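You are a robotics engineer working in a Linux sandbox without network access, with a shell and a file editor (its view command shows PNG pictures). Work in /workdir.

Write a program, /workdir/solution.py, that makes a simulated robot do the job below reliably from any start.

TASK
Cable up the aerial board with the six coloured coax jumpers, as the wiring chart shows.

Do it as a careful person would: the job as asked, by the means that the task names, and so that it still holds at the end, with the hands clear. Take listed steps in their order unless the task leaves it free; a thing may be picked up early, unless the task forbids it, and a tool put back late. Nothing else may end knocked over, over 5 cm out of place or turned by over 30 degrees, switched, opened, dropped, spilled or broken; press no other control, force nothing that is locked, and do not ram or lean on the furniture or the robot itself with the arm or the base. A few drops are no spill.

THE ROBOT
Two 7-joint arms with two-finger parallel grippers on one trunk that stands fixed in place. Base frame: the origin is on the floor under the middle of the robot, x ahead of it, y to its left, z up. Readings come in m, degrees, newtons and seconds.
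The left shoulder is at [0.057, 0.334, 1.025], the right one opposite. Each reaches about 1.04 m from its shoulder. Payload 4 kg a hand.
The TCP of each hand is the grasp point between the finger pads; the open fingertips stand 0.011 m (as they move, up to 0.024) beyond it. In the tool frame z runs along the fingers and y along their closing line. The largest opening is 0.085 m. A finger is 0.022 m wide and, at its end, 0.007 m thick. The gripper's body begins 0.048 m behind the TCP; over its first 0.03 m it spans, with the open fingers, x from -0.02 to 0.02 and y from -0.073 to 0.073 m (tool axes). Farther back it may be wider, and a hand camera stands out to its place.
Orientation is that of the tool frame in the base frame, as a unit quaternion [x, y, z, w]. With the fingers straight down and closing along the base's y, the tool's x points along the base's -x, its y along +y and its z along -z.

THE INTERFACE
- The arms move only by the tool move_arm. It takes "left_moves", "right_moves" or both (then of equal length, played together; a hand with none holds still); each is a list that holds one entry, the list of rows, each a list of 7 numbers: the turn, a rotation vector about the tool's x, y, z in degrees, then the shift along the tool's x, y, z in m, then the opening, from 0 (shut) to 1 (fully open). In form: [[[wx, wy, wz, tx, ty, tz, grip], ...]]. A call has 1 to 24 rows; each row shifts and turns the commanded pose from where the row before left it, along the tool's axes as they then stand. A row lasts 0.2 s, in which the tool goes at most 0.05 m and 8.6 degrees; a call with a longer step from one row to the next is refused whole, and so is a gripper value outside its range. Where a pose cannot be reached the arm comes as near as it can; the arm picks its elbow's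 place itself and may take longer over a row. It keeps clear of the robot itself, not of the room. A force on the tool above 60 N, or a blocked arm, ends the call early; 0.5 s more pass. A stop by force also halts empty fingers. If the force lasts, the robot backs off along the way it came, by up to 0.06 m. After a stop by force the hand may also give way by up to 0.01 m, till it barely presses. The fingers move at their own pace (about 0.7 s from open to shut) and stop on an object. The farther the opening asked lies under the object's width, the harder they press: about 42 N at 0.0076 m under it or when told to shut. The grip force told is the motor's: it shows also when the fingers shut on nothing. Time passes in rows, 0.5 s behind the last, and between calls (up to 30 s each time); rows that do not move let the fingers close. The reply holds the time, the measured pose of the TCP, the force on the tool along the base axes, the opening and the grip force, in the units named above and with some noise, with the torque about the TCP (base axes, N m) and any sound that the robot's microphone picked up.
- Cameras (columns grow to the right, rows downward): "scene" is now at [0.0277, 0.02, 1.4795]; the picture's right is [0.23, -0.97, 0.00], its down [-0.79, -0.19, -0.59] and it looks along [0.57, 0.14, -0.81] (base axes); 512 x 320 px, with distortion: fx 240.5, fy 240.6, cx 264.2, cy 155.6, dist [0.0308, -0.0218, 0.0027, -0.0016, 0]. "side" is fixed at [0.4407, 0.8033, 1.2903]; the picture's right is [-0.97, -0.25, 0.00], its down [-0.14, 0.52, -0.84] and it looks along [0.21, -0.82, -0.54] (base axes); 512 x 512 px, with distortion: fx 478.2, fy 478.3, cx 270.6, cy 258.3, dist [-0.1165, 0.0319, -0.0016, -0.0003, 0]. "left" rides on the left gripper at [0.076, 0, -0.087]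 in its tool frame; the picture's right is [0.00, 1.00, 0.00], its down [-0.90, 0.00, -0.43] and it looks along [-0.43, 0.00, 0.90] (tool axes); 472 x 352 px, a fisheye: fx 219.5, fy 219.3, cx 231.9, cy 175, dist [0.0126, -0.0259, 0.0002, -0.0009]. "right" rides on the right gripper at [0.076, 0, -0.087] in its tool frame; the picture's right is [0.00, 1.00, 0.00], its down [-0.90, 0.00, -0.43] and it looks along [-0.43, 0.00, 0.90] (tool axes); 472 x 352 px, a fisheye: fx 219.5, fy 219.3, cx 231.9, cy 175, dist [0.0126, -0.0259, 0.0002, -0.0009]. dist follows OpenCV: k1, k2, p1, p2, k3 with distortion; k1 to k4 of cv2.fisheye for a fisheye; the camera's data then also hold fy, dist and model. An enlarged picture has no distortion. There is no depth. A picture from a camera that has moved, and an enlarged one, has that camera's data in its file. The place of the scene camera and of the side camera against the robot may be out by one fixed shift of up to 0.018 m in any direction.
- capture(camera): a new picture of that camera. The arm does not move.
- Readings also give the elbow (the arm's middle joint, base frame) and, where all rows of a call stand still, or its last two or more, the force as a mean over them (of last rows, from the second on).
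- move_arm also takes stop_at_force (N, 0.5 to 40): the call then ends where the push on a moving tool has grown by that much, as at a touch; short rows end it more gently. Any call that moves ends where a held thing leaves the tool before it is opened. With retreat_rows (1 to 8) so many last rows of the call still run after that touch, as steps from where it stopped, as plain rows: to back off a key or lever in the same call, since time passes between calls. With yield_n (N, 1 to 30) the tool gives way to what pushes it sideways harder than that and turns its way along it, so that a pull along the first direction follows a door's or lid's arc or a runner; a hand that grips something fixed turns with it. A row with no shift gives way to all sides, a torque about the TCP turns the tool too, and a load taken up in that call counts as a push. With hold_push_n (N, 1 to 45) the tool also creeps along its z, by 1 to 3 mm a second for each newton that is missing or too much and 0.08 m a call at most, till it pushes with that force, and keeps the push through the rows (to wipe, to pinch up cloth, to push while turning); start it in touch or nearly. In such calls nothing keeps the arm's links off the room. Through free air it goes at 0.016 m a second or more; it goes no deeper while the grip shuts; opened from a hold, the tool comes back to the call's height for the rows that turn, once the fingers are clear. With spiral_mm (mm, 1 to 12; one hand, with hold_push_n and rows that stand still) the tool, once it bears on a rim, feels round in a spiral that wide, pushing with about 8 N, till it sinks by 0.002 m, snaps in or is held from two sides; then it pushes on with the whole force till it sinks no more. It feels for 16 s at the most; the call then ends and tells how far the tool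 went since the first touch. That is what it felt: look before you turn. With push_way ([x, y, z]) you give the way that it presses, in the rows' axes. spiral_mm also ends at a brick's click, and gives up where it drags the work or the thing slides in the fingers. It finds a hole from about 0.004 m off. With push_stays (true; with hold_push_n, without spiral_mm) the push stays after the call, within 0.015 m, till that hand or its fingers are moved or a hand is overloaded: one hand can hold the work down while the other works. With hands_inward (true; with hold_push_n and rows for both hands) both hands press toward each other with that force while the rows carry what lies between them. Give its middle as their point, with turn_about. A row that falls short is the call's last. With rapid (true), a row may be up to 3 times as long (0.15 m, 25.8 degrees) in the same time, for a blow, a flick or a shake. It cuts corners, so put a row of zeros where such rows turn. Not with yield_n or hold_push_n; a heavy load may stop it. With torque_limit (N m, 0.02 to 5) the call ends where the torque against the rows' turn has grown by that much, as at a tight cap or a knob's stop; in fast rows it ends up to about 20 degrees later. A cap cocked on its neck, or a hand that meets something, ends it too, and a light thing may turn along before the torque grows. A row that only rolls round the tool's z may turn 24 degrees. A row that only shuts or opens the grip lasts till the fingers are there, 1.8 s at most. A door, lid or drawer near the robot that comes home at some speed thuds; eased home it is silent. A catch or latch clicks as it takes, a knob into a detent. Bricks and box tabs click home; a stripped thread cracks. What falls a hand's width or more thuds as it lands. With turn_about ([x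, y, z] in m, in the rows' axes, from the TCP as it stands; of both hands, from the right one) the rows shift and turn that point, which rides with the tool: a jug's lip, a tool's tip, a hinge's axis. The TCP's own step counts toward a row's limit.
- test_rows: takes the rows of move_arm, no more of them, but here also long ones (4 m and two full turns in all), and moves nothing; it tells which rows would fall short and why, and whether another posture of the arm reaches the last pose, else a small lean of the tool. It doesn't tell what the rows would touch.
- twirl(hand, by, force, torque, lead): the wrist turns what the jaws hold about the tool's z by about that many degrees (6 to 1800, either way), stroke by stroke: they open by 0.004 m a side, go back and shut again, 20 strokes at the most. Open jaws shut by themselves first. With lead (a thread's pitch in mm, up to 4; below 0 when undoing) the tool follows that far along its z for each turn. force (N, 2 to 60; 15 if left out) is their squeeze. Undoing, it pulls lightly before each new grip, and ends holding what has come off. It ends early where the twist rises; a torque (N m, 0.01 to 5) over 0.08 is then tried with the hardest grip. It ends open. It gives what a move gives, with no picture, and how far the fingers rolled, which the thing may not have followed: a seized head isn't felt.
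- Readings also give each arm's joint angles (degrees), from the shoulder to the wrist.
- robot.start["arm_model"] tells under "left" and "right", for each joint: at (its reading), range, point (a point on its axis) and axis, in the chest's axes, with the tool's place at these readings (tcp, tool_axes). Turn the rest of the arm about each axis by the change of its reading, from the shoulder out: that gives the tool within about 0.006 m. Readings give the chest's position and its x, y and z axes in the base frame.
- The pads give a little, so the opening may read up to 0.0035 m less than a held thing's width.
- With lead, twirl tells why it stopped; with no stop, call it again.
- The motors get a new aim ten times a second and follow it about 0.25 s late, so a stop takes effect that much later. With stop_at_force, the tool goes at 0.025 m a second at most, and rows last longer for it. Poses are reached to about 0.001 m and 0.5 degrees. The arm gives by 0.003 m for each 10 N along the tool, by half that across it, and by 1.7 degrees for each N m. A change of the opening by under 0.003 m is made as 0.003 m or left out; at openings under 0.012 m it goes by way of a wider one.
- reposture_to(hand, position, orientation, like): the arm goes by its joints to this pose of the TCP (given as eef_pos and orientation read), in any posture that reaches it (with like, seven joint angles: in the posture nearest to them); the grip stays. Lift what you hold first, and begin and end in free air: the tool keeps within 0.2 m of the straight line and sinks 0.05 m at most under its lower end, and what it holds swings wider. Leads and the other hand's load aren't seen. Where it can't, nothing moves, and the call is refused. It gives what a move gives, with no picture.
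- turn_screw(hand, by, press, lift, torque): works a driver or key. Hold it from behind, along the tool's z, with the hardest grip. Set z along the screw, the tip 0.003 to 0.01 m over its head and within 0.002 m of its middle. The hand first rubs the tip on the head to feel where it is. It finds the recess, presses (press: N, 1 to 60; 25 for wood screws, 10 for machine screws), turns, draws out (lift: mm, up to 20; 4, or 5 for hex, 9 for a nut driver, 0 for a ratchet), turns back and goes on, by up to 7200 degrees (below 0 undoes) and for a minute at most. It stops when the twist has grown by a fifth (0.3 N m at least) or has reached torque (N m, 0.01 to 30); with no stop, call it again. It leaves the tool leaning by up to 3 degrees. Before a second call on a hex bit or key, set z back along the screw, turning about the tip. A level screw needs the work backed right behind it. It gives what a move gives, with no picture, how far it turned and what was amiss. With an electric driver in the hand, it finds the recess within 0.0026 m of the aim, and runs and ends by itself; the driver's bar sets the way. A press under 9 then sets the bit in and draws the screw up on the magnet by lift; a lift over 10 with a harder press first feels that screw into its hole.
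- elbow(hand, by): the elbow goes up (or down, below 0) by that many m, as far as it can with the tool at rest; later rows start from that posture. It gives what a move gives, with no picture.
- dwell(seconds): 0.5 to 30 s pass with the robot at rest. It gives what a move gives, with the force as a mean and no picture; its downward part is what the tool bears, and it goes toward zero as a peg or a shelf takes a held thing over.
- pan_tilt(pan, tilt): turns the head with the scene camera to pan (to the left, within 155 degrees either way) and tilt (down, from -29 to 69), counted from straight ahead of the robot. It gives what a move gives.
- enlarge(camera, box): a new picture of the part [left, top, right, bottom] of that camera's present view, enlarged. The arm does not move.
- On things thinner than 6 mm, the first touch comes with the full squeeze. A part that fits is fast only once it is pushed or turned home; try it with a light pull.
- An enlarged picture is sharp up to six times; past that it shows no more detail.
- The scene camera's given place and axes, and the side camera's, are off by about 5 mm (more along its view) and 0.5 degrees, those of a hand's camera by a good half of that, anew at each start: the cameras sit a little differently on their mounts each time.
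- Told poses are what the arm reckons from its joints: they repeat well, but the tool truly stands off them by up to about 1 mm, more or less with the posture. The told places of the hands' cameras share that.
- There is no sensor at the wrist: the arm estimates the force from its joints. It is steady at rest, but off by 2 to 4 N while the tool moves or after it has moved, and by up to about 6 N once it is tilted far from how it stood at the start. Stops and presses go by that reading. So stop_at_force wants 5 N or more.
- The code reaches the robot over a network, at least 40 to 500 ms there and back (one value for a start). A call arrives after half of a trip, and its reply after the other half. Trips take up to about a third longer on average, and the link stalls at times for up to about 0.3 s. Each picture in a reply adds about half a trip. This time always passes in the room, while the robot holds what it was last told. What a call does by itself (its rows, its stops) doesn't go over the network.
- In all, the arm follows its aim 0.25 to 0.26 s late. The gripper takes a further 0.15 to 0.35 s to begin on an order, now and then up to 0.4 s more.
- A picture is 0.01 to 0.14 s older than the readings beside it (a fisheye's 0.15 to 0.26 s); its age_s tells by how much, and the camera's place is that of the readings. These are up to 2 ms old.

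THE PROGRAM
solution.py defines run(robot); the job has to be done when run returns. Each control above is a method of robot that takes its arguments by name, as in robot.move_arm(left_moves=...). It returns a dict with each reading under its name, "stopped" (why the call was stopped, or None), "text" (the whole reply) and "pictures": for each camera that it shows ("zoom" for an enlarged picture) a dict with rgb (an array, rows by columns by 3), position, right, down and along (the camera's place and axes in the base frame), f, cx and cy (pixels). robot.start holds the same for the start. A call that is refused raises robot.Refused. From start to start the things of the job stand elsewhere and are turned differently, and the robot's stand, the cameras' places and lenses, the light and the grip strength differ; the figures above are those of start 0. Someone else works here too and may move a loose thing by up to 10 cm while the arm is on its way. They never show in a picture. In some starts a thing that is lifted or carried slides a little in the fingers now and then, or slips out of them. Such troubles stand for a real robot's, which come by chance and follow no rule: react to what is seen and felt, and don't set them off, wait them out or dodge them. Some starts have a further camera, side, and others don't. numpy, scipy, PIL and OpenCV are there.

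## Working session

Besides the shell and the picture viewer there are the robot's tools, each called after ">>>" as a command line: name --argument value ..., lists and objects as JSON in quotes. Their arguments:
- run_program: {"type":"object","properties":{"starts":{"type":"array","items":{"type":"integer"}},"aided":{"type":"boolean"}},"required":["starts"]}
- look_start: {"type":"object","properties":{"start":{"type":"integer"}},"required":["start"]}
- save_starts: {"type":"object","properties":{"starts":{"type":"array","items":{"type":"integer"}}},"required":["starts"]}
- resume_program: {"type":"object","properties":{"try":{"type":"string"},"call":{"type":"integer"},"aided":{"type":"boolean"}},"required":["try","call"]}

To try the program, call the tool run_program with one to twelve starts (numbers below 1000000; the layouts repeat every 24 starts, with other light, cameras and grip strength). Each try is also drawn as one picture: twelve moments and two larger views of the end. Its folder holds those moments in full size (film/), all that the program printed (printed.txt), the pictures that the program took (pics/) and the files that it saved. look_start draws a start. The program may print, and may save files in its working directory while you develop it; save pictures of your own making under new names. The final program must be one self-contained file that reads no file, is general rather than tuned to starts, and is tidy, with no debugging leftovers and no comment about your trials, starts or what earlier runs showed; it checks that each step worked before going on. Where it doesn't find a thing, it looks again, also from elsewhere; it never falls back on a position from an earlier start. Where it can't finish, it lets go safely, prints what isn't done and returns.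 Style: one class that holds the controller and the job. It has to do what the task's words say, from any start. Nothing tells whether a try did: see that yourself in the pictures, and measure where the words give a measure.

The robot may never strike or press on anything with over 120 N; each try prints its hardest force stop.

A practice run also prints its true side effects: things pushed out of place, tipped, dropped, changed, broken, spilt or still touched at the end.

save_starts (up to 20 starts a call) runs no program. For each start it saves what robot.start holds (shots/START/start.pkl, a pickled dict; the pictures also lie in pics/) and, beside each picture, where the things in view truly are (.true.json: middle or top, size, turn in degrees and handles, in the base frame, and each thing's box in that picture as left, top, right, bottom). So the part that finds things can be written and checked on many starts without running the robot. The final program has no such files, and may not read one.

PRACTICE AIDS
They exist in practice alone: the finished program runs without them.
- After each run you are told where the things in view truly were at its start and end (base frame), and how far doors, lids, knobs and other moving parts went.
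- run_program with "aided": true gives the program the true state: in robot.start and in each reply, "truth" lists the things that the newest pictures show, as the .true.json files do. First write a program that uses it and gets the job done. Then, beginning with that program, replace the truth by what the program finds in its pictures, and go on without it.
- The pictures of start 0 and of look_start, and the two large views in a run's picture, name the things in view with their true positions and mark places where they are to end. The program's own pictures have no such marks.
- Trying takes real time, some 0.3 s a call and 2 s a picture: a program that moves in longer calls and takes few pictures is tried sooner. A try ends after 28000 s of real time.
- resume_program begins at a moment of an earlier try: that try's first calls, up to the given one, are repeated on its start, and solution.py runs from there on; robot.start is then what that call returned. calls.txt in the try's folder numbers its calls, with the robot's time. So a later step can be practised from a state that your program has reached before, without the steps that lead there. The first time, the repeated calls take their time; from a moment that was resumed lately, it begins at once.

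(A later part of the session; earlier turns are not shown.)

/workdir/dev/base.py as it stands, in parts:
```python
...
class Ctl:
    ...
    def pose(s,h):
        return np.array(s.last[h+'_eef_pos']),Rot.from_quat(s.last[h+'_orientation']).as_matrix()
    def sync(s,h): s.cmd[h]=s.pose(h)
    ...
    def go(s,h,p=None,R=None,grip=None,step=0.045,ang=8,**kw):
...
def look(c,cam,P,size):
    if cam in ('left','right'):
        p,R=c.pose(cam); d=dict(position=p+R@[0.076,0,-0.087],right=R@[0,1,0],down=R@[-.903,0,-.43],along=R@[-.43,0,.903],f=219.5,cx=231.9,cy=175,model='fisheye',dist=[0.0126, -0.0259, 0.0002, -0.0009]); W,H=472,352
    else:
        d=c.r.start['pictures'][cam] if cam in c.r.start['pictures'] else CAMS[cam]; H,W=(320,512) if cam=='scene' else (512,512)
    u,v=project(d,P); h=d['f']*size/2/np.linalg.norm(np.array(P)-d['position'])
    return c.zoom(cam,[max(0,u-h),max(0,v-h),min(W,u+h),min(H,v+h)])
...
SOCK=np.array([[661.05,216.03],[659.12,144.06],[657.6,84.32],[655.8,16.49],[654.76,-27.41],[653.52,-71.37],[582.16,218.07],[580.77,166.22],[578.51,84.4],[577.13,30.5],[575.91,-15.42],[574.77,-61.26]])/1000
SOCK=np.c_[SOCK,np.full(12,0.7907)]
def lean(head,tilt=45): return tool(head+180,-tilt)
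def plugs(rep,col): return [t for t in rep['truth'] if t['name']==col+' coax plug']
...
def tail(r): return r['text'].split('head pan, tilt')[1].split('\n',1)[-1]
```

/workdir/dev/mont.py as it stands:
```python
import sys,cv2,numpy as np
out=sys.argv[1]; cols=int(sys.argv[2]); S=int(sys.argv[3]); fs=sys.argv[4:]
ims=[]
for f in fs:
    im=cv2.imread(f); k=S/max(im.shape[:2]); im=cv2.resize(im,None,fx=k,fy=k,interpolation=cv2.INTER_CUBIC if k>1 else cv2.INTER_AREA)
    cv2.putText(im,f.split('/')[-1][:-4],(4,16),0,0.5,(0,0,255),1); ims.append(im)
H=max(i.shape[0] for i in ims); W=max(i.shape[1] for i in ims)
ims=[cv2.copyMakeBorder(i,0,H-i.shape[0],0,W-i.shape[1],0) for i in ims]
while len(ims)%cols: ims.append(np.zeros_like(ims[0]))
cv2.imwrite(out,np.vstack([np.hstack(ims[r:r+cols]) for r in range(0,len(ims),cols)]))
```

```bash
cd /workdir; d=$(ls -d runs/* | tail -1); cat $d/printed.txt | cut -c1-260; python3 dev/mont.py v/m.png 5 380 $(ls $d/pics/*.png | grep -v 000_ )
```

```text
left err [-0.9  0.5  1. ] [ 0.2 -0.3 -0.1] F [-2.6, -0.2, 0.1] gap 0.014 t 29.9
{'name': 'black coax plug', 'centre': [0.603, 0.07, 0.93], 'size': [0.014, 0.014, 0.044], 'yaw': -32.0, 'tilt': 8, 'foot_top_z': [0.907, 0.953]}
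right jump [-14.  11.   5. 111. -54.  61. -72.] [-15.  11.   4. 111. -54.  61. -72.] err [0.4 0.1 0.1] [ 0.1 -0.1 -0.1] dt 8.6 None
right err [-0.2  0.1  0.2] [ 0.2  0.1 -0. ] F [-1.3, -0.8, -1.8] gap 0.0424 t 40.8
right err [ 0.1 -1.   0.2] [0.3 0.1 0. ] F [0.1, -0.4, -1.5] gap 0.0424 t 43.5
right err [-0.2  0.1  0.4] [ 0.2  0.1 -0. ] F [0.0, 0.2, -1.6] gap 0.014 t 46.3
[{'name': 'black coax plug', 'centre': [0.607, 0.078, 0.932], 'size': [0.014, 0.014, 0.044], 'yaw': -34.0, 'tilt': 10, 'foot_top_z': [0.909, 0.955]}, {'name': 'black coax plug', 'centre': [0.639, 0.102, 1.09], 'size': [0.014, 0.014, 0.044], 'yaw': -85.0, 'tilt
[array([0.607, 0.078, 0.932]), array([0.639, 0.102, 1.09 ])]
{'right': array([-0.00736169,  0.00032524,  0.01520657]), 'left': array([-4.74802124e-03, -2.19220090e-05,  2.09987098e-02])}
left err [-0.1  0.2  1.5] [-0.2 -0.3 -0.1] [-11.2, 51.9, 1.3, 64.7, -45.9, 79.6, -62.3] None
right err [0.1 0.7 0.3] [ 0.   0.3 -0. ] [89.9, 62.9, 71.2, 81.4, -64.6, 32.9, -173.4] None
left err [ 0.4 -0.5  2. ] [-0.2 -0.4 -0. ] [-11.6, 58.9, 0.3, 67.8, -47.2, 72.1, -55.1] None
right err [ 0.6 -0.2  0.4] [0.2 0.1 0.2] [88.2, 65.9, 64.6, 83.7, -70.1, 25.3, -168.9] None
left err [ 0.3 -0.5  1.6] [-0.2 -0.3 -0.1] F [-0.5, -1.7, 1.4] gap 0.014 t 54.4
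left err [ 0.3 -0.5  1.6] [-0.2 -0.3 -0.1] F [-0.5, -1.3, 2.1] gap 0.014 t 55.9
0.001 : [13.4, 53.8]
left err [ 0.3 -0.4  1.6] [-0.2 -0.3 -0.1] F [-0.7, -1.3, 1.8] gap 0.014 t 56.9
-0.001 : [13.4, 53.8]
left err [0.3 0.1 2.4] [-0.2 -0.3 -0.1] F [-1.4, 0.0, 1.5] gap 0.014 t 57.9
-0.003 : [13.4, 53.8]
left err [0.2 0.1 3.5] [-0.2 -0.3 -0.1] F [-2.7, 1.2, 3.9] gap 0.014 t 58.9
-0.005 : [13.4, 53.8]
left err [ 0.3 -0.   4.5] [-0.2 -0.3 -0.1] F [-3.0, 1.4, 5.2] gap 0.014 t 59.8
-0.007 : [13.4, 53.8]
left err [0.3 0.1 6.1] [-0.2 -0.3 -0.1] F [-4.4, 1.9, 8.8] gap 0.014 t 60.8
-0.009000000000000001 : [13.4, 53.8]
left err [0.4 0.3 7.9] [-0.3 -0.4 -0.3] F [-5.0, 2.0, 10.3] gap 0.014 t 61.8
-0.011 : [13.4, 53.8]
left err [0.5 0.3 8.3] [-0.3 -0.4 -0.3] F [-5.5, 2.0, 11.2] gap 0.014 t 62.8
-0.013000000000000001 : [13.4, 53.8]
left err [0.5 0.4 9.9] [-0.4 -0.5 -0.3] F [-6.0, 2.3, 12.9] gap 0.014 t 63.8
-0.015 : [13.4, 53.8]
[{'name': 'black coax plug', 'centre': [0.582, 0.218, 0.853], 'size': [0.014, 0.014, 0.044], 'yaw': -74.0, 'tilt': 10, 'foot_top_z': [0.83, 0.876]}, {'name': 'black coax plug', 'centre': [0.661, 0.216, 0.808], 'size': [0.014, 0.014, 0.044], 'yaw': -85.0, 'tilt
left err [0.5 0.2 3.8] [-0.2 -0.3 -0.1] F [-2.7, 0.8, 4.4] gap 0.014 t 65.2
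left err [0.4 0.2 3.9] [-0.2 -0.3 -0.1] F [-1.2, -1.0, 0.5] gap 0.0292 t 67.2
left err [ 0.  -0.5  2.3] [-0.  -0.3  0. ] F [-1.2, -2.9, -1.0] gap 0.0292 t 68.4
[{'name': 'black coax plug', 'centre': [0.582, 0.218, 0.853], 'size': [0.014, 0.014, 0.044], 'yaw': -74.0, 'tilt': 10, 'foot_top_z': [0.83, 0.876]}, {'name': 'black coax plug', 'centre': [0.663, 0.217, 0.808], 'size': [0.014, 0.014, 0.044], 'yaw': -85.0, 'tilt
left err [ 0.  -0.4  2. ] [-0.1 -0.4 -0. ] F [-3.6, -1.6, -1.2] gap 0.0292 t 70.2
right err [-0.1 -0.3  0.2] [ 0.1 -0.1  0.1] F [-1.3, -0.4, 0.2] gap 0.014 t 71.8
right err [-0.4 -0.  -0.1] [ 0.1 -0.1  0.1] F [-1.5, -1.5, -0.2] gap 0.014 t 73.2
0.001 : [13.4, 53.8]
right err [-0.3 -0.1  0.6] [ 0.1 -0.1  0.1] F [-1.0, 0.3, 0.3] gap 0.014 t 74.2
-0.001 : [13.4, 53.8]
right err [-0.2  0.1  2.3] [ 0.1 -0.1  0.1] F [-1.8, -0.6, 3.4] gap 0.014 t 75.2
-0.003 : [13.4, 53.8]
right err [-0.2  0.2  4.2] [ 0.1 -0.4  0.1] F [-2.7, -1.2, 5.9] gap 0.014 t 76.2
-0.005 : [13.4, 53.8]
right err [-0.2  0.4  6.1] [ 0.2 -0.5 -0. ] F [-3.8, -2.0, 8.3] gap 0.014 t 77.2
-0.007 : [13.4, 53.8]
right err [0.  0.6 8.1] [ 0.2 -0.7 -0. ] F [-4.8, -2.8, 10.7] gap 0.014 t 78.1
-0.009000000000000001 : [13.4, 53.8]
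right err [ 0.   0.7 10.1] [ 0.3 -0.7  0.1] F [-5.6, -2.6, 13.1] gap 0.014 t 79.1
-0.011 : [13.4, 53.8]
right err [ 0.   0.8 12. ] [ 0.3 -0.8  0. ] F [-6.4, -3.2, 15.2] gap 0.014 t 80.1
-0.013000000000000001 : [13.4, 53.8]
right err [ 0.1  1.  13.9] [ 0.5 -1.1  0.1] F [-7.4, -4.1, 17.6] gap 0.014 t 81.1
-0.015 : [13.4, 53.8]
[{'name': 'black coax plug', 'centre': [0.582, 0.219, 0.812], 'size': [0.014, 0.014, 0.044], 'yaw': -74.0, 'tilt': 11, 'foot_top_z': [0.789, 0.835]}, {'name': 'black coax plug', 'centre': [0.663, 0.217, 0.808], 'size': [0.014, 0.014, 0.044], 'yaw': -85.0, 'til
right err [0.3 1.3 7.8] [ 0.3 -0.6  0.1] F [-5.3, -1.1, 10.5] gap 0.014 t 82.5
right err [0.1 1.3 7.7] [ 0.3 -0.6  0.1] F [0.0, -0.1, 0.9] gap 0.0292 t 85.0
right err [ 0.1 -1.   0.3] [ 0.3 -0.1  0.2] F [-1.1, 1.2, -1.4] gap 0.0292 t 86.1
[{'name': 'black coax plug', 'centre': [0.581, 0.269, 0.758], 'size': [0.014, 0.014, 0.044], 'yaw': -55.0, 'tilt': 47, 'foot_top_z': [0.736, 0.78]}, {'name': 'black coax plug', 'centre': [0.663, 0.217, 0.808], 'size': [0.014, 0.014, 0.044], 'yaw': -85.0, 'tilt
right err [ 0.  -0.   0.4] [ 0.2 -0.1  0. ] F [0.4, 1.4, -0.2] gap 0.0292 t 89.2
```

View /workdir/v/m.png

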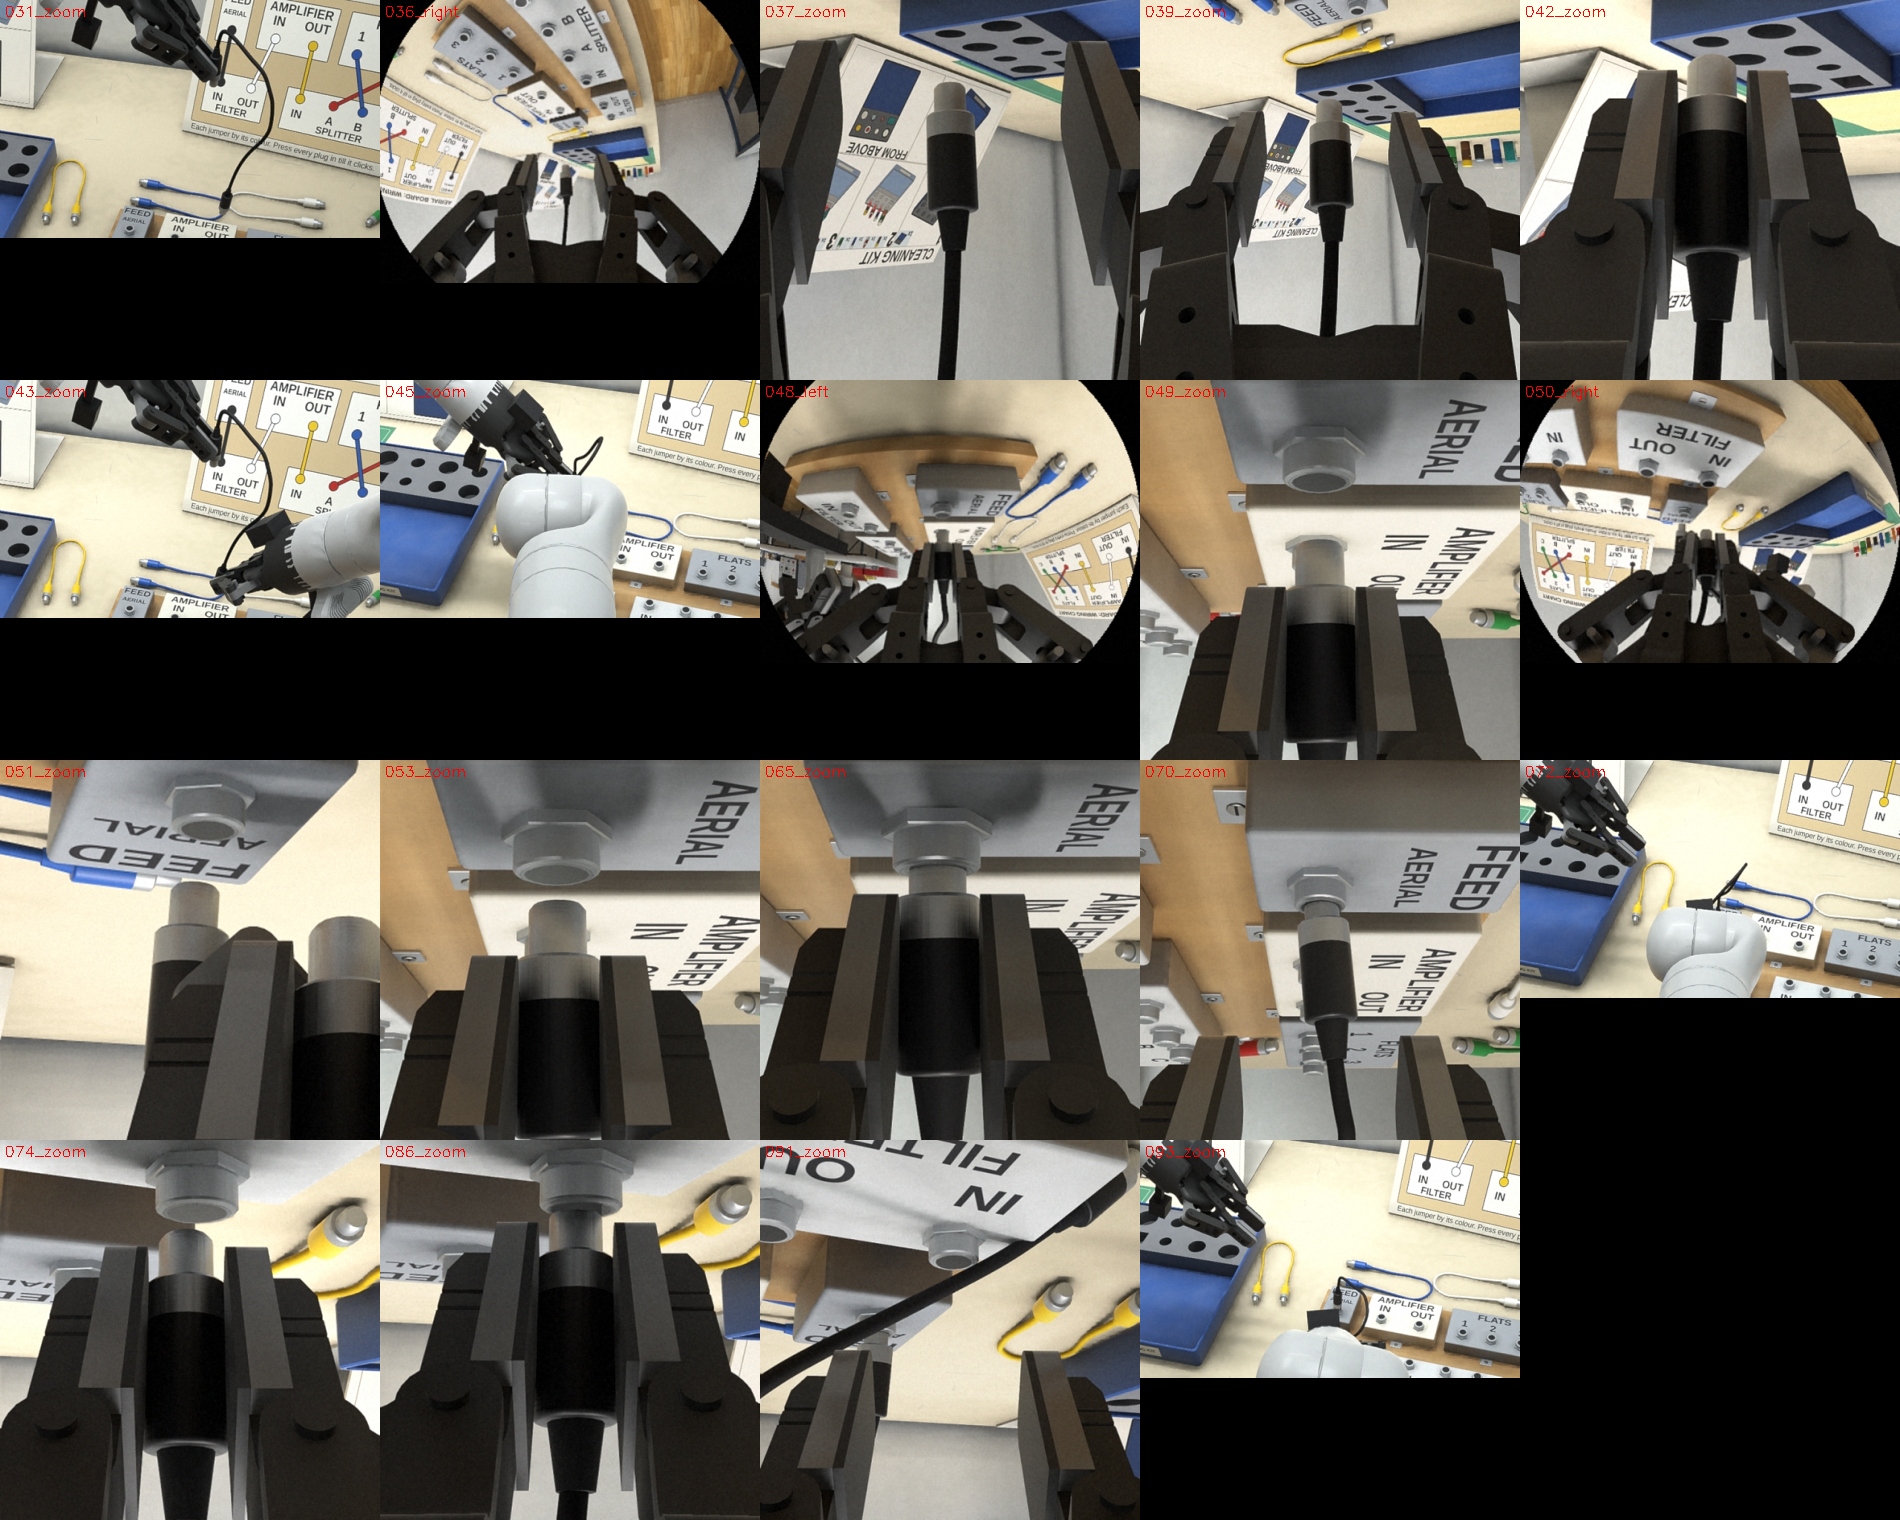

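```bash
cd /workdir; sed -n 20,45p runs/009_start0/calls.txt | tr '\n' ';'; cat dev/base.py > solution.py; cat >> solution.py <<'EOF'
def run(robot):
    c=Ctl(robot); c.grip['left']=0;c.grip['right']=0
    off={'left':np.array([-4.74802124e-03, -2.19220090e-05,  2.09987098e-02])}
    k='left'; s=0; R=lean(-90)
    at=lambda k,s,R,up:(SOCK[s]+[0,0,0.022+up]-R@off[k],R)
    print(robot.start['text'][:200])
    def st(tag):
        r=look(c,k,SOCK[s]+[0,0,0.015],0.05); print(tag,[(t['centre'],t['tilt']) for t in plugs(r,'black')])
    c.go(k,*at(k,s,R,0.001))
    for F in (10,15,20,25,30,35):
        c.last=r=robot.move_arm(left_moves=[[[0,0,0,0,0,0,0]]*8],hold_push_n=F,push_way=[float(x) for x in R.T@[0,0,-1]])
        print(F,r['clock'],np.round((c.pose(k)[0]-at(k,s,R,0)[0])*1000,1),r['left_force'],tail(r), [x for x in r if 'sound' in x]); st(F)
    print(r['text'])
    c.sync(k); p=c.cmd[k][0]
    for up in (0.0,0.004,0.008,0.012,0.016,0.02,0.025,0.03,0.035,0.04):
        r=c.go(k,p+[0,0,up]); print(up,tail(r))
    st('pulled')
EOF
```

```text
20 27.0 s move_arm;21 27.3 s enlarge;22 28.8 s dwell;23 29.9 s move_arm;24 33.7 s dwell;25 34.0 s enlarge;26 38.5 s reposture_to;27 40.8 s move_arm;28 41.0 s capture;29 41.5 s enlarge;30 43.5 s move_arm;31 43.8 s enlarge;32 46.3 s move_arm;33 46.6 s enlarge;34 47.0 s enlarge;35 49.9 s move_arm;36 50.2 s enlarge;37 51.7 s move_arm;38 52.0 s capture;39 52.4 s enlarge;40 52.9 s capture;41 53.3 s enlarge;42 54.4 s move_arm;43 54.7 s enlarge;44 55.9 s move_arm;45 56.9 s move_arm;
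```

>>> resume_program --try "runs/009_start0" --call 43 --aided true

```text
start 0: the program ran to its end; ended at 83 s after 24 calls; force stops 0; side effects: black jumper a is still touched; black jumper b is still touched; picture: runs/010_start0/film.png
truly, at the start (base frame, m): black coax jumper middle [0.48, 0.317, 0.742]; black coax plug middle [0.553, 0.37, 0.747], turned -70.0 degrees; black coax plug middle [0.569, 0.325, 0.747], turned -70.0 degrees; white coax jumper middle [0.807, 0.03, 0.743]; white coax plug middle [0.83, -0.056, 0.747], turned -155.0 degrees; white coax plug middle [0.782, -0.056, 0.747], turned -3.0 degrees; yellow coax jumper middle [0.795, 0.367, 0.743]; yellow coax plug middle [0.715, 0.327, 0.747], turned -81.0 degrees; yellow coax plug middle [0.706, 0.375, 0.747], turned -81.0 degrees; red coax jumper middle [0.51, -0.205, 0.743]; red coax plug middle [0.582, -0.151, 0.747], turned -68.0 degrees; red coax plug middle [0.599, -0.196, 0.747], turned -68.0 degrees; blue coax jumper middle [0.785, 0.137, 0.743]; blue coax plug middle [0.767, 0.224, 0.747], turned 1.0 degrees; blue coax plug middle [0.815, 0.221, 0.747], turned -2.0 degrees; green coax jumper middle [0.877, -0.227, 0.743]
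truly, at the end (base frame, m): black coax jumper middle [0.623, 0.188, 0.912]; black coax plug middle [0.582, 0.218, 0.853], turned -74.0 degrees; black coax plug middle [0.661, 0.215, 0.82], turned -83.0 degrees; white coax jumper middle [0.807, 0.03, 0.743]; white coax plug middle [0.83, -0.056, 0.747], turned -155.0 degrees; white coax plug middle [0.782, -0.056, 0.747], turned -3.0 degrees; yellow coax jumper middle [0.795, 0.367, 0.743]; yellow coax plug middle [0.715, 0.327, 0.747], turned -81.0 degrees; yellow coax plug middle [0.706, 0.375, 0.747], turned -81.0 degrees; red coax jumper middle [0.51, -0.205, 0.743]; red coax plug middle [0.582, -0.151, 0.747], turned -68.0 degrees; red coax plug middle [0.599, -0.196, 0.747], turned -68.0 degrees; blue coax jumper middle [0.785, 0.137, 0.743]; blue coax plug middle [0.767, 0.224, 0.747], turned 1.0 degrees; blue coax plug middle [0.815, 0.221, 0.747], turned -2.0 degrees; green coax jumper middle [0.877, -0.227, 0.743]
, 0.853], 10), ([0.662, 0.216, 0.807], 4)]
20 63.9 [ 0.3  0.9 -9.7] [-6.7, 2.4, 19.5] heard: snap []
20 [([0.582, 0.218, 0.853], 10), ([0.661, 0.217, 0.803], 4)]
25 66.8 [ 0.3  1.  -9.9] [-8.5, 2.9, 24.1] : [13.4, 53.8] []
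25 [([0.582, 0.218, 0.853], 10), ([0.661, 0.217, 0.803], 3)]
30 69.5 [  0.4   1.1 -10.1] [-10.5, 3.6, 29.8] : [13.4, 53.8] []
30 [([0.582, 0.218, 0.853], 10), ([0.661, 0.217, 0.803], 3)]
35 72.3 [  0.3   1.2 -10.4] [-12.0, 4.1, 34.2] : [13.4, 53.8] []
35 [([0.581, 0.218, 0.853], 10), ([0.661, 0.217, 0.803], 3)]
clock: 72.3
left_eef_pos: [0.6614, 0.2354, 0.8138]
left_orientation: [0.653, 0.645, -0.28, 0.281]
left_force: [-12.0, 4.1, 34.2]
left_mean force: [-11.91, 4.22, 33.78]
left_wrist_torque: [-0.32, 0.16, 0.09]
left_finger_gap: 0.014
left_gripper_force: 41.6
left_joint angles: [-12.6, 62.1, -0.5, 66.6, -47.8, 72.1, -52.9]
left_elbow: [0.4221, 0.4157, 1.222]
right_eef_pos: [0.5665, 0.2119, 0.8589]
right_orientation: [-0.161, 0.91, 0.068, 0.376]
right_force: [-1.1, 1.2, 0.9]
right_mean force: [-1.04, 1.17, 0.97]
right_wrist_torque: [-0.03, -0.07, -0.2]
right_finger_gap: 0.014
right_gripper_force: 41.7
right_joint angles: [88.3, 65.9, 64.6, 83.8, -70.0, 25.4, -168.9]
right_elbow: [0.081, 0.056, 1.192]
left joints allow a turn about the tool's z of: [290.0, -130.0]
chest position: [-0.0009, -0.0002, 1.0247]
chest axes: [[1.0, 0.0, 0.001], [0.0, 1.0, 0.0001], [-0.001, -0.0001, 1.0]]
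head pan, tilt: [13.4, 53.8]
left err [0. 0. 0.] [0. 0. 0.] F [-11.9, 4.2, 34.1] gap 0.014 t 73.7
0.0 : [13.4, 53.8]
left err [ 0.   0.  -3.9] [0.2 0.  0.1] F [-10.4, 3.7, 30.1] gap 0.014 t 74.7
0.004 : [13.4, 53.8]
left err [-0.1 -0.2 -7.8] [0.4 0.1 0.1] F [-8.4, 2.9, 24.3] gap 0.014 t 75.7
0.008 : [13.4, 53.8]
left err [ -0.1  -0.3 -11.7] [0.7 0.1 0.3] F [-6.3, 2.3, 18.5] gap 0.014 t 76.7
0.012 : [13.4, 53.8]
left err [ -0.1  -0.4 -15.5] [1.  0.3 0.5] F [-4.0, 1.5, 12.6] gap 0.014 t 77.7
0.016 : [13.4, 53.8]
left err [ -0.1  -0.8 -19.5] [1.3 0.3 0.6] F [-1.7, 0.6, 6.4] gap 0.014 t 78.6
0.02 : [13.4, 53.8]
left err [ -0.1  -1.  -24.2] [1.7 0.4 0.7] F [0.5, 0.1, 0.3] gap 0.014 t 79.6
0.025 : [13.4, 53.8]
left err [ -0.4  -1.  -28.7] [2.  0.5 0.9] F [2.9, -1.1, -7.4] gap 0.014 t 80.6
0.03 : [13.4, 53.8]
left err [ -1.1  -3.  -22.8] [1.7 0.5 0.5] F [-1.9, -1.8, -0.1] gap 0.014 t 81.6
0.035 heard: pop
left err [ -0.5  -2.5 -22.8] [1.7 0.5 0.5] F [-1.8, -0.5, -0.3] gap 0.014 t 82.5
0.04 : [13.4, 53.8]
pulled [([0.582, 0.218, 0.853], 10), ([0.661, 0.215, 0.82], 4)]
```

```bash
cd /workdir; d=$(ls -d runs/* | tail -1); cat $d/printed.txt | cut -c1-360 | head -40; python3 dev/mont.py v/m.png 7 270 $(ls $d/pics/*.png | grep -v 000_ )
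```

```text
4.61 times; it has an f, cx and cy of its own
left err [ 0.8 -0.2  0.5] [-0.2  0.1 -0. ] F [-0.9, -1.0, 2.0] gap 0.014 t 55.9
10 58.3 [ 0.3  0.5 -4.1] [-2.3, -0.3, 8.7] : [13.4, 53.8] []
10 [([0.582, 0.218, 0.853], 10), ([0.662, 0.216, 0.809], 4)]
15 61.1 [ 0.2  0.5 -5.5] [-5.0, 1.8, 14.4] : [13.4, 53.8] []
15 [([0.582, 0.218, 0.853], 10), ([0.662, 0.216, 0.807], 4)]
20 63.9 [ 0.3  0.9 -9.7] [-6.7, 2.4, 19.5] heard: snap []
20 [([0.582, 0.218, 0.853], 10), ([0.661, 0.217, 0.803], 4)]
25 66.8 [ 0.3  1.  -9.9] [-8.5, 2.9, 24.1] : [13.4, 53.8] []
25 [([0.582, 0.218, 0.853], 10), ([0.661, 0.217, 0.803], 3)]
30 69.5 [  0.4   1.1 -10.1] [-10.5, 3.6, 29.8] : [13.4, 53.8] []
30 [([0.582, 0.218, 0.853], 10), ([0.661, 0.217, 0.803], 3)]
35 72.3 [  0.3   1.2 -10.4] [-12.0, 4.1, 34.2] : [13.4, 53.8] []
35 [([0.581, 0.218, 0.853], 10), ([0.661, 0.217, 0.803], 3)]
clock: 72.3
left_eef_pos: [0.6614, 0.2354, 0.8138]
left_orientation: [0.653, 0.645, -0.28, 0.281]
left_force: [-12.0, 4.1, 34.2]
left_mean force: [-11.91, 4.22, 33.78]
left_wrist_torque: [-0.32, 0.16, 0.09]
left_finger_gap: 0.014
left_gripper_force: 41.6
left_joint angles: [-12.6, 62.1, -0.5, 66.6, -47.8, 72.1, -52.9]
left_elbow: [0.4221, 0.4157, 1.222]
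right_eef_pos: [0.5665, 0.2119, 0.8589]
right_orientation: [-0.161, 0.91, 0.068, 0.376]
right_force: [-1.1, 1.2, 0.9]
right_mean force: [-1.04, 1.17, 0.97]
right_wrist_torque: [-0.03, -0.07, -0.2]
right_finger_gap: 0.014
right_gripper_force: 41.7
right_joint angles: [88.3, 65.9, 64.6, 83.8, -70.0, 25.4, -168.9]
right_elbow: [0.081, 0.056, 1.192]
left joints allow a turn about the tool's z of: [290.0, -130.0]
chest position: [-0.0009, -0.0002, 1.0247]
chest axes: [[1.0, 0.0, 0.001], [0.0, 1.0, 0.0001], [-0.001, -0.0001, 1.0]]
head pan, tilt: [13.4, 53.8]
left err [0. 0. 0.] [0. 0. 0.] F [-11.9, 4.2, 34.1] gap 0.014 t 73.7
0.0 : [13.4, 53.8]
left err [ 0.   0.  -3.9] [0.2 0.  0.1] F [-10.4, 3.7, 30.1] gap 0.014 t 74.7
```

View /workdir/v/m.png

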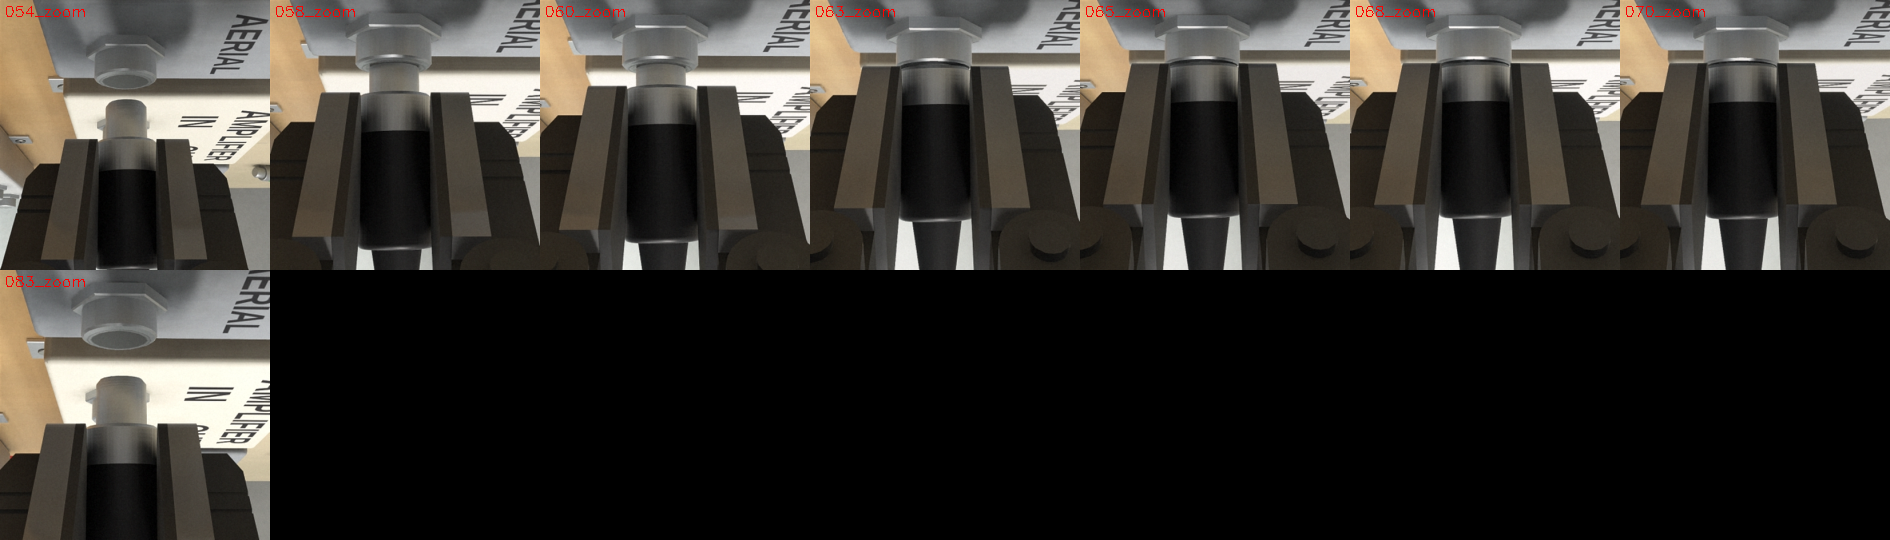

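```bash
cd /workdir; cat dev/base.py > solution.py; cat >> solution.py <<'EOF'
def run(robot):
    c=Ctl(robot); c.grip['left']=0;c.grip['right']=0
    off={'left':np.array([-4.74802124e-03, -2.19220090e-05,  2.09987098e-02])}
    k='left'; s=0; R=lean(-90)
    import io,contextlib
    def go(d):
        with contextlib.redirect_stdout(io.StringIO()): r=c.go(k,SOCK[s]+[0,0,0.022]+np.array(d)/1000-R@off[k],R,step=0.005)
        return r,np.round((c.pose(k)[0]-(SOCK[s]+[0,0,0.022]-R@off[k]))*1000,1)
    for dx,dy in [(0,0),(1,0),(2,0),(3,0),(4,0),(-1,0),(-2,0),(-3,0),(-4,0),(0,1),(0,2),(0,3),(0,4),(0,-1),(0,-2),(0,-3),(0,-4)]:
        r,p0=go([dx,dy,3]); r,p1=go([dx,dy,-10]); f1=r['left_force']; r,p2=go([dx,dy,-26])
        print(dx,dy,p0,p1,f1,p2,r['left_force'],'snap' in r['text'])
        go([dx,dy,8])
EOF
```

```text
(no output)
```

>>> resume_program --try "runs/009_start0" --call 43

```text
start 0: the program ran to its end; ended at 163 s after 68 calls; force stops 0; side effects: aerial board is still touched; black jumper a is still touched; black jumper b is still touched; picture: runs/011_start0/film.png
truly, at the start (base frame, m): black coax jumper middle [0.48, 0.317, 0.742]; black coax plug middle [0.553, 0.37, 0.747], turned -70.0 degrees; black coax plug middle [0.569, 0.325, 0.747], turned -70.0 degrees; white coax jumper middle [0.807, 0.03, 0.743]; white coax plug middle [0.83, -0.056, 0.747], turned -155.0 degrees; white coax plug middle [0.782, -0.056, 0.747], turned -3.0 degrees; yellow coax jumper middle [0.795, 0.367, 0.743]; yellow coax plug middle [0.715, 0.327, 0.747], turned -81.0 degrees; yellow coax plug middle [0.706, 0.375, 0.747], turned -81.0 degrees; red coax jumper middle [0.51, -0.205, 0.743]; red coax plug middle [0.582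, -0.151, 0.747], turned -68.0 degrees; red coax plug middle [0.599, -0.196, 0.747], turned -68.0 degrees; blue coax jumper middle [0.785, 0.137, 0.743]; blue coax plug middle [0.767, 0.224, 0.747], turned 1.0 degrees; blue coax plug middle [0.815, 0.221, 0.747], turned -2.0 degrees; green coax jumper middle [0.877, -0.227, 0.743]
truly, at the end (base frame, m): black coax jumper middle [0.611, 0.157, 0.876]; black coax plug middle [0.582, 0.218, 0.852], turned -74.0 degrees; black coax plug middle [0.662, 0.213, 0.817], turned -68.0 degrees; white coax jumper middle [0.807, 0.03, 0.743]; white coax plug middle [0.83, -0.056, 0.747], turned -155.0 degrees; white coax plug middle [0.782, -0.056, 0.747], turned -3.0 degrees; yellow coax jumper middle [0.795, 0.367, 0.743]; yellow coax plug middle [0.715, 0.327, 0.747], turned -81.0 degrees; yellow coax plug middle [0.706, 0.375, 0.747], turned -81.0 degrees; red coax jumper middle [0.51, -0.205, 0.743]; red coax plug middle [0.582, -0.151, 0.747], turned -68.0 degrees; red coax plug middle [0.599, -0.196, 0.747], turned -68.0 degrees; blue coax jumper middle [0.785, 0.137, 0.743]; blue coax plug middle [0.767, 0.224, 0.747], turned 1.0 degrees; blue coax plug middle [0.815, 0.221, 0.747], turned -2.0 degrees; green coax jumper middle [0.877, -0.227, 0.743]
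0 0 [ 0.3 -0.2  2.7] [ 0.1  0.5 -4.3] [-4.6, -0.5, 9.6] [ 0.2  0.9 -9.7] [-10.6, 1.9, 24.9] True
1 0 [1.2 0.5 2.3] [ 0.6  0.4 -4.7] [-6.8, -0.5, 9.6] [ 0.3  0.6 -9.9] [-12.5, 2.3, 24.8] True
2 0 [2.2 0.4 2.3] [ 2.5  0.7 -0.9] [-5.3, -0.8, 13.4] [ 2.1 -4.7 -4.1] [-11.1, -2.4, 33.1] False
3 0 [3.  0.4 1.7] [ 2.7  0.7 -3.4] [-5.0, -1.1, 12.7] [ 2.7 -4.  -7.7] [-10.0, -3.8, 27.3] False
4 0 [4.2 0.6 1.1] [  4.7   1.4 -10.6] [-2.0, 0.8, 1.7] [  5.7   4.2 -13.6] [-8.2, 4.5, 19.7] False
-1 0 [-1.  -0.2  0.5] [-0.7 -0.3 -8.8] [-3.4, -0.6, 6.3] [-0.3 -0.5 -9.8] [-10.7, 1.1, 29.0] False
-2 0 [-1.9  0.1  0.5] [ -1.4   0.8 -10.1] [-3.3, -0.8, 5.9] [ -1.5   1.  -10.6] [-11.2, 2.7, 29.5] False
-3 0 [-2.5 -0.1 -3.3] [ -2.4   1.  -10.4] [-3.6, 2.6, -1.5] [ -2.4   1.1 -10.7] [-11.4, 5.6, 21.4] False
-4 0 [-3.5  0.2 -3.4] [ -3.3   1.1 -10.5] [-4.0, 1.7, -2.1] [ -3.4   1.3 -10.8] [-12.2, 4.6, 22.2] False
0 1 [-0.2 -0.9 -4.2] [  0.3   1.3 -11.3] [-3.0, -1.2, 4.6] [  0.    1.7 -12.4] [-10.9, 1.0, 27.7] False
0 2 [-0.4  0.5 -5. ] [ -0.1   1.6 -11.7] [-6.7, -1.1, -2.4] [  0.    1.9 -12.1] [-15.9, 1.6, 21.4] False
0 3 [-0.4  0.4 -5.1] [ -0.4   1.7 -11.7] [-8.2, -1.9, -0.8] [ -0.3   2.  -12. ] [-15.7, 1.1, 21.1] False
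0 4 [-0.4  1.  -5.6] [ -0.1   2.2 -11.6] [-6.2, -3.6, -1.2] [  0.    2.4 -12. ] [-14.4, -0.5, 22.3] False
0 -1 [ 0.1  0.8 -5.1] [  1.2   1.3 -11.7] [-3.9, 3.6, -1.0] [  1.1   1.5 -12. ] [-13.5, 6.9, 23.4] False
0 -2 [ 0.9 -0.1 -4.5] [  1.    1.1 -11.5] [-3.3, 3.9, 0.7] [  1.    1.3 -11.7] [-14.1, 6.9, 23.3] False
0 -3 [ 1.2 -0.4 -5. ] [  1.1   0.7 -11.6] [-2.2, 4.7, 0.2] [  1.1   0.9 -11.8] [-12.2, 8.9, 24.6] False
0 -4 [ 0.9 -0.6 -5.3] [  1.    0.5 -11.6] [-4.5, 7.6, 0.2] [  1.1   0.8 -11.8] [-13.5, 10.5, 24.3] False
```

View /workdir/runs/011_start0/film.png

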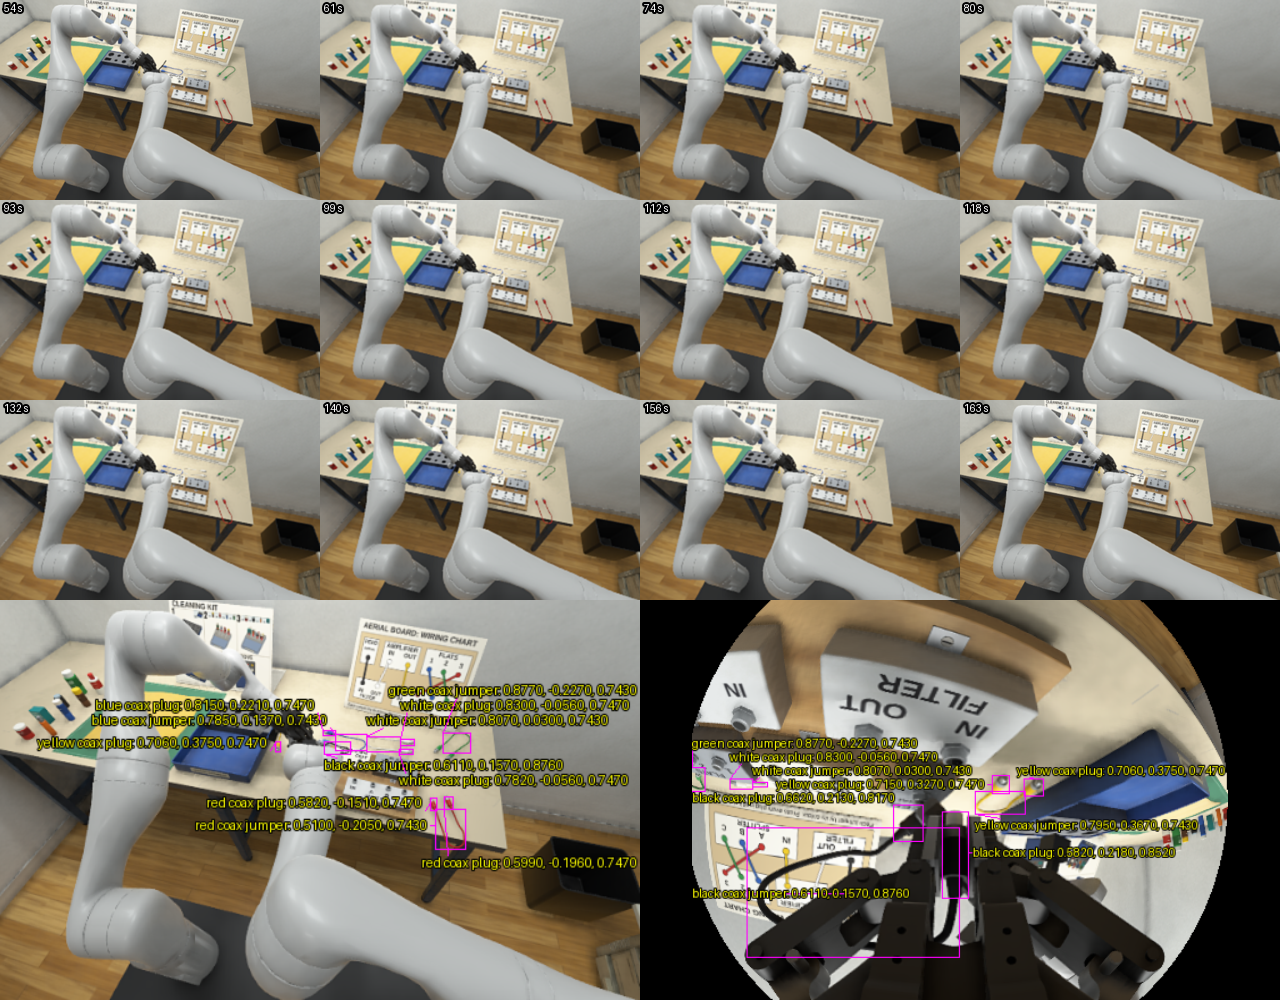

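```bash
cd /workdir; python3 - <<'EOF'
import cv2,numpy as np
a=cv2.imread('runs/009_start0/pics/037_zoom.png'); b=cv2.imread('runs/009_start0/pics/053_zoom.png'); c=cv2.imread('runs/004_start0/pics/017_zoom.png')
g=lambda im:(255*(im/255.)**0.6).astype(np.uint8)
A=cv2.resize(g(a)[80:340,170:310],None,fx=3.6,fy=3.6,interpolation=cv2.INTER_CUBIC)
B=cv2.resize(g(b)[60:472,130:340],None,fx=936/412,fy=936/412,interpolation=cv2.INTER_CUBIC)
C=cv2.resize(np.rot90(g(c)[280:390,60:300],-1).copy(),None,fx=3.9,fy=3.9,interpolation=cv2.INTER_CUBIC)
cv2.imwrite('v/m.png',np.hstack([A[:936],B[:936],C[:936]]))
EOF
cat runs/009_start0/pics/037_zoom.json runs/009_start0/pics/053_zoom.json
```

```text
{"position": [0.5013, -0.106, 0.9439], "right": [-0.8656, 0.5008, 0.003], "down": [0.1687, 0.286, 0.9433], "along": [0.4715, 0.8169, -0.3321], "f": 851.3, "cx": 239.7, "cy": -15.7, "age_s": 0.219}{"position": [0.6624, 0.3487, 0.8368], "right": [1.0, -0.002, 0.0044], "down": [-0.0048, -0.3324, 0.9431], "along": [-0.0004, -0.9431, -0.3324], "f": 1012.7, "cx": 242.9, "cy": 116.8, "age_s": 0.24}
```

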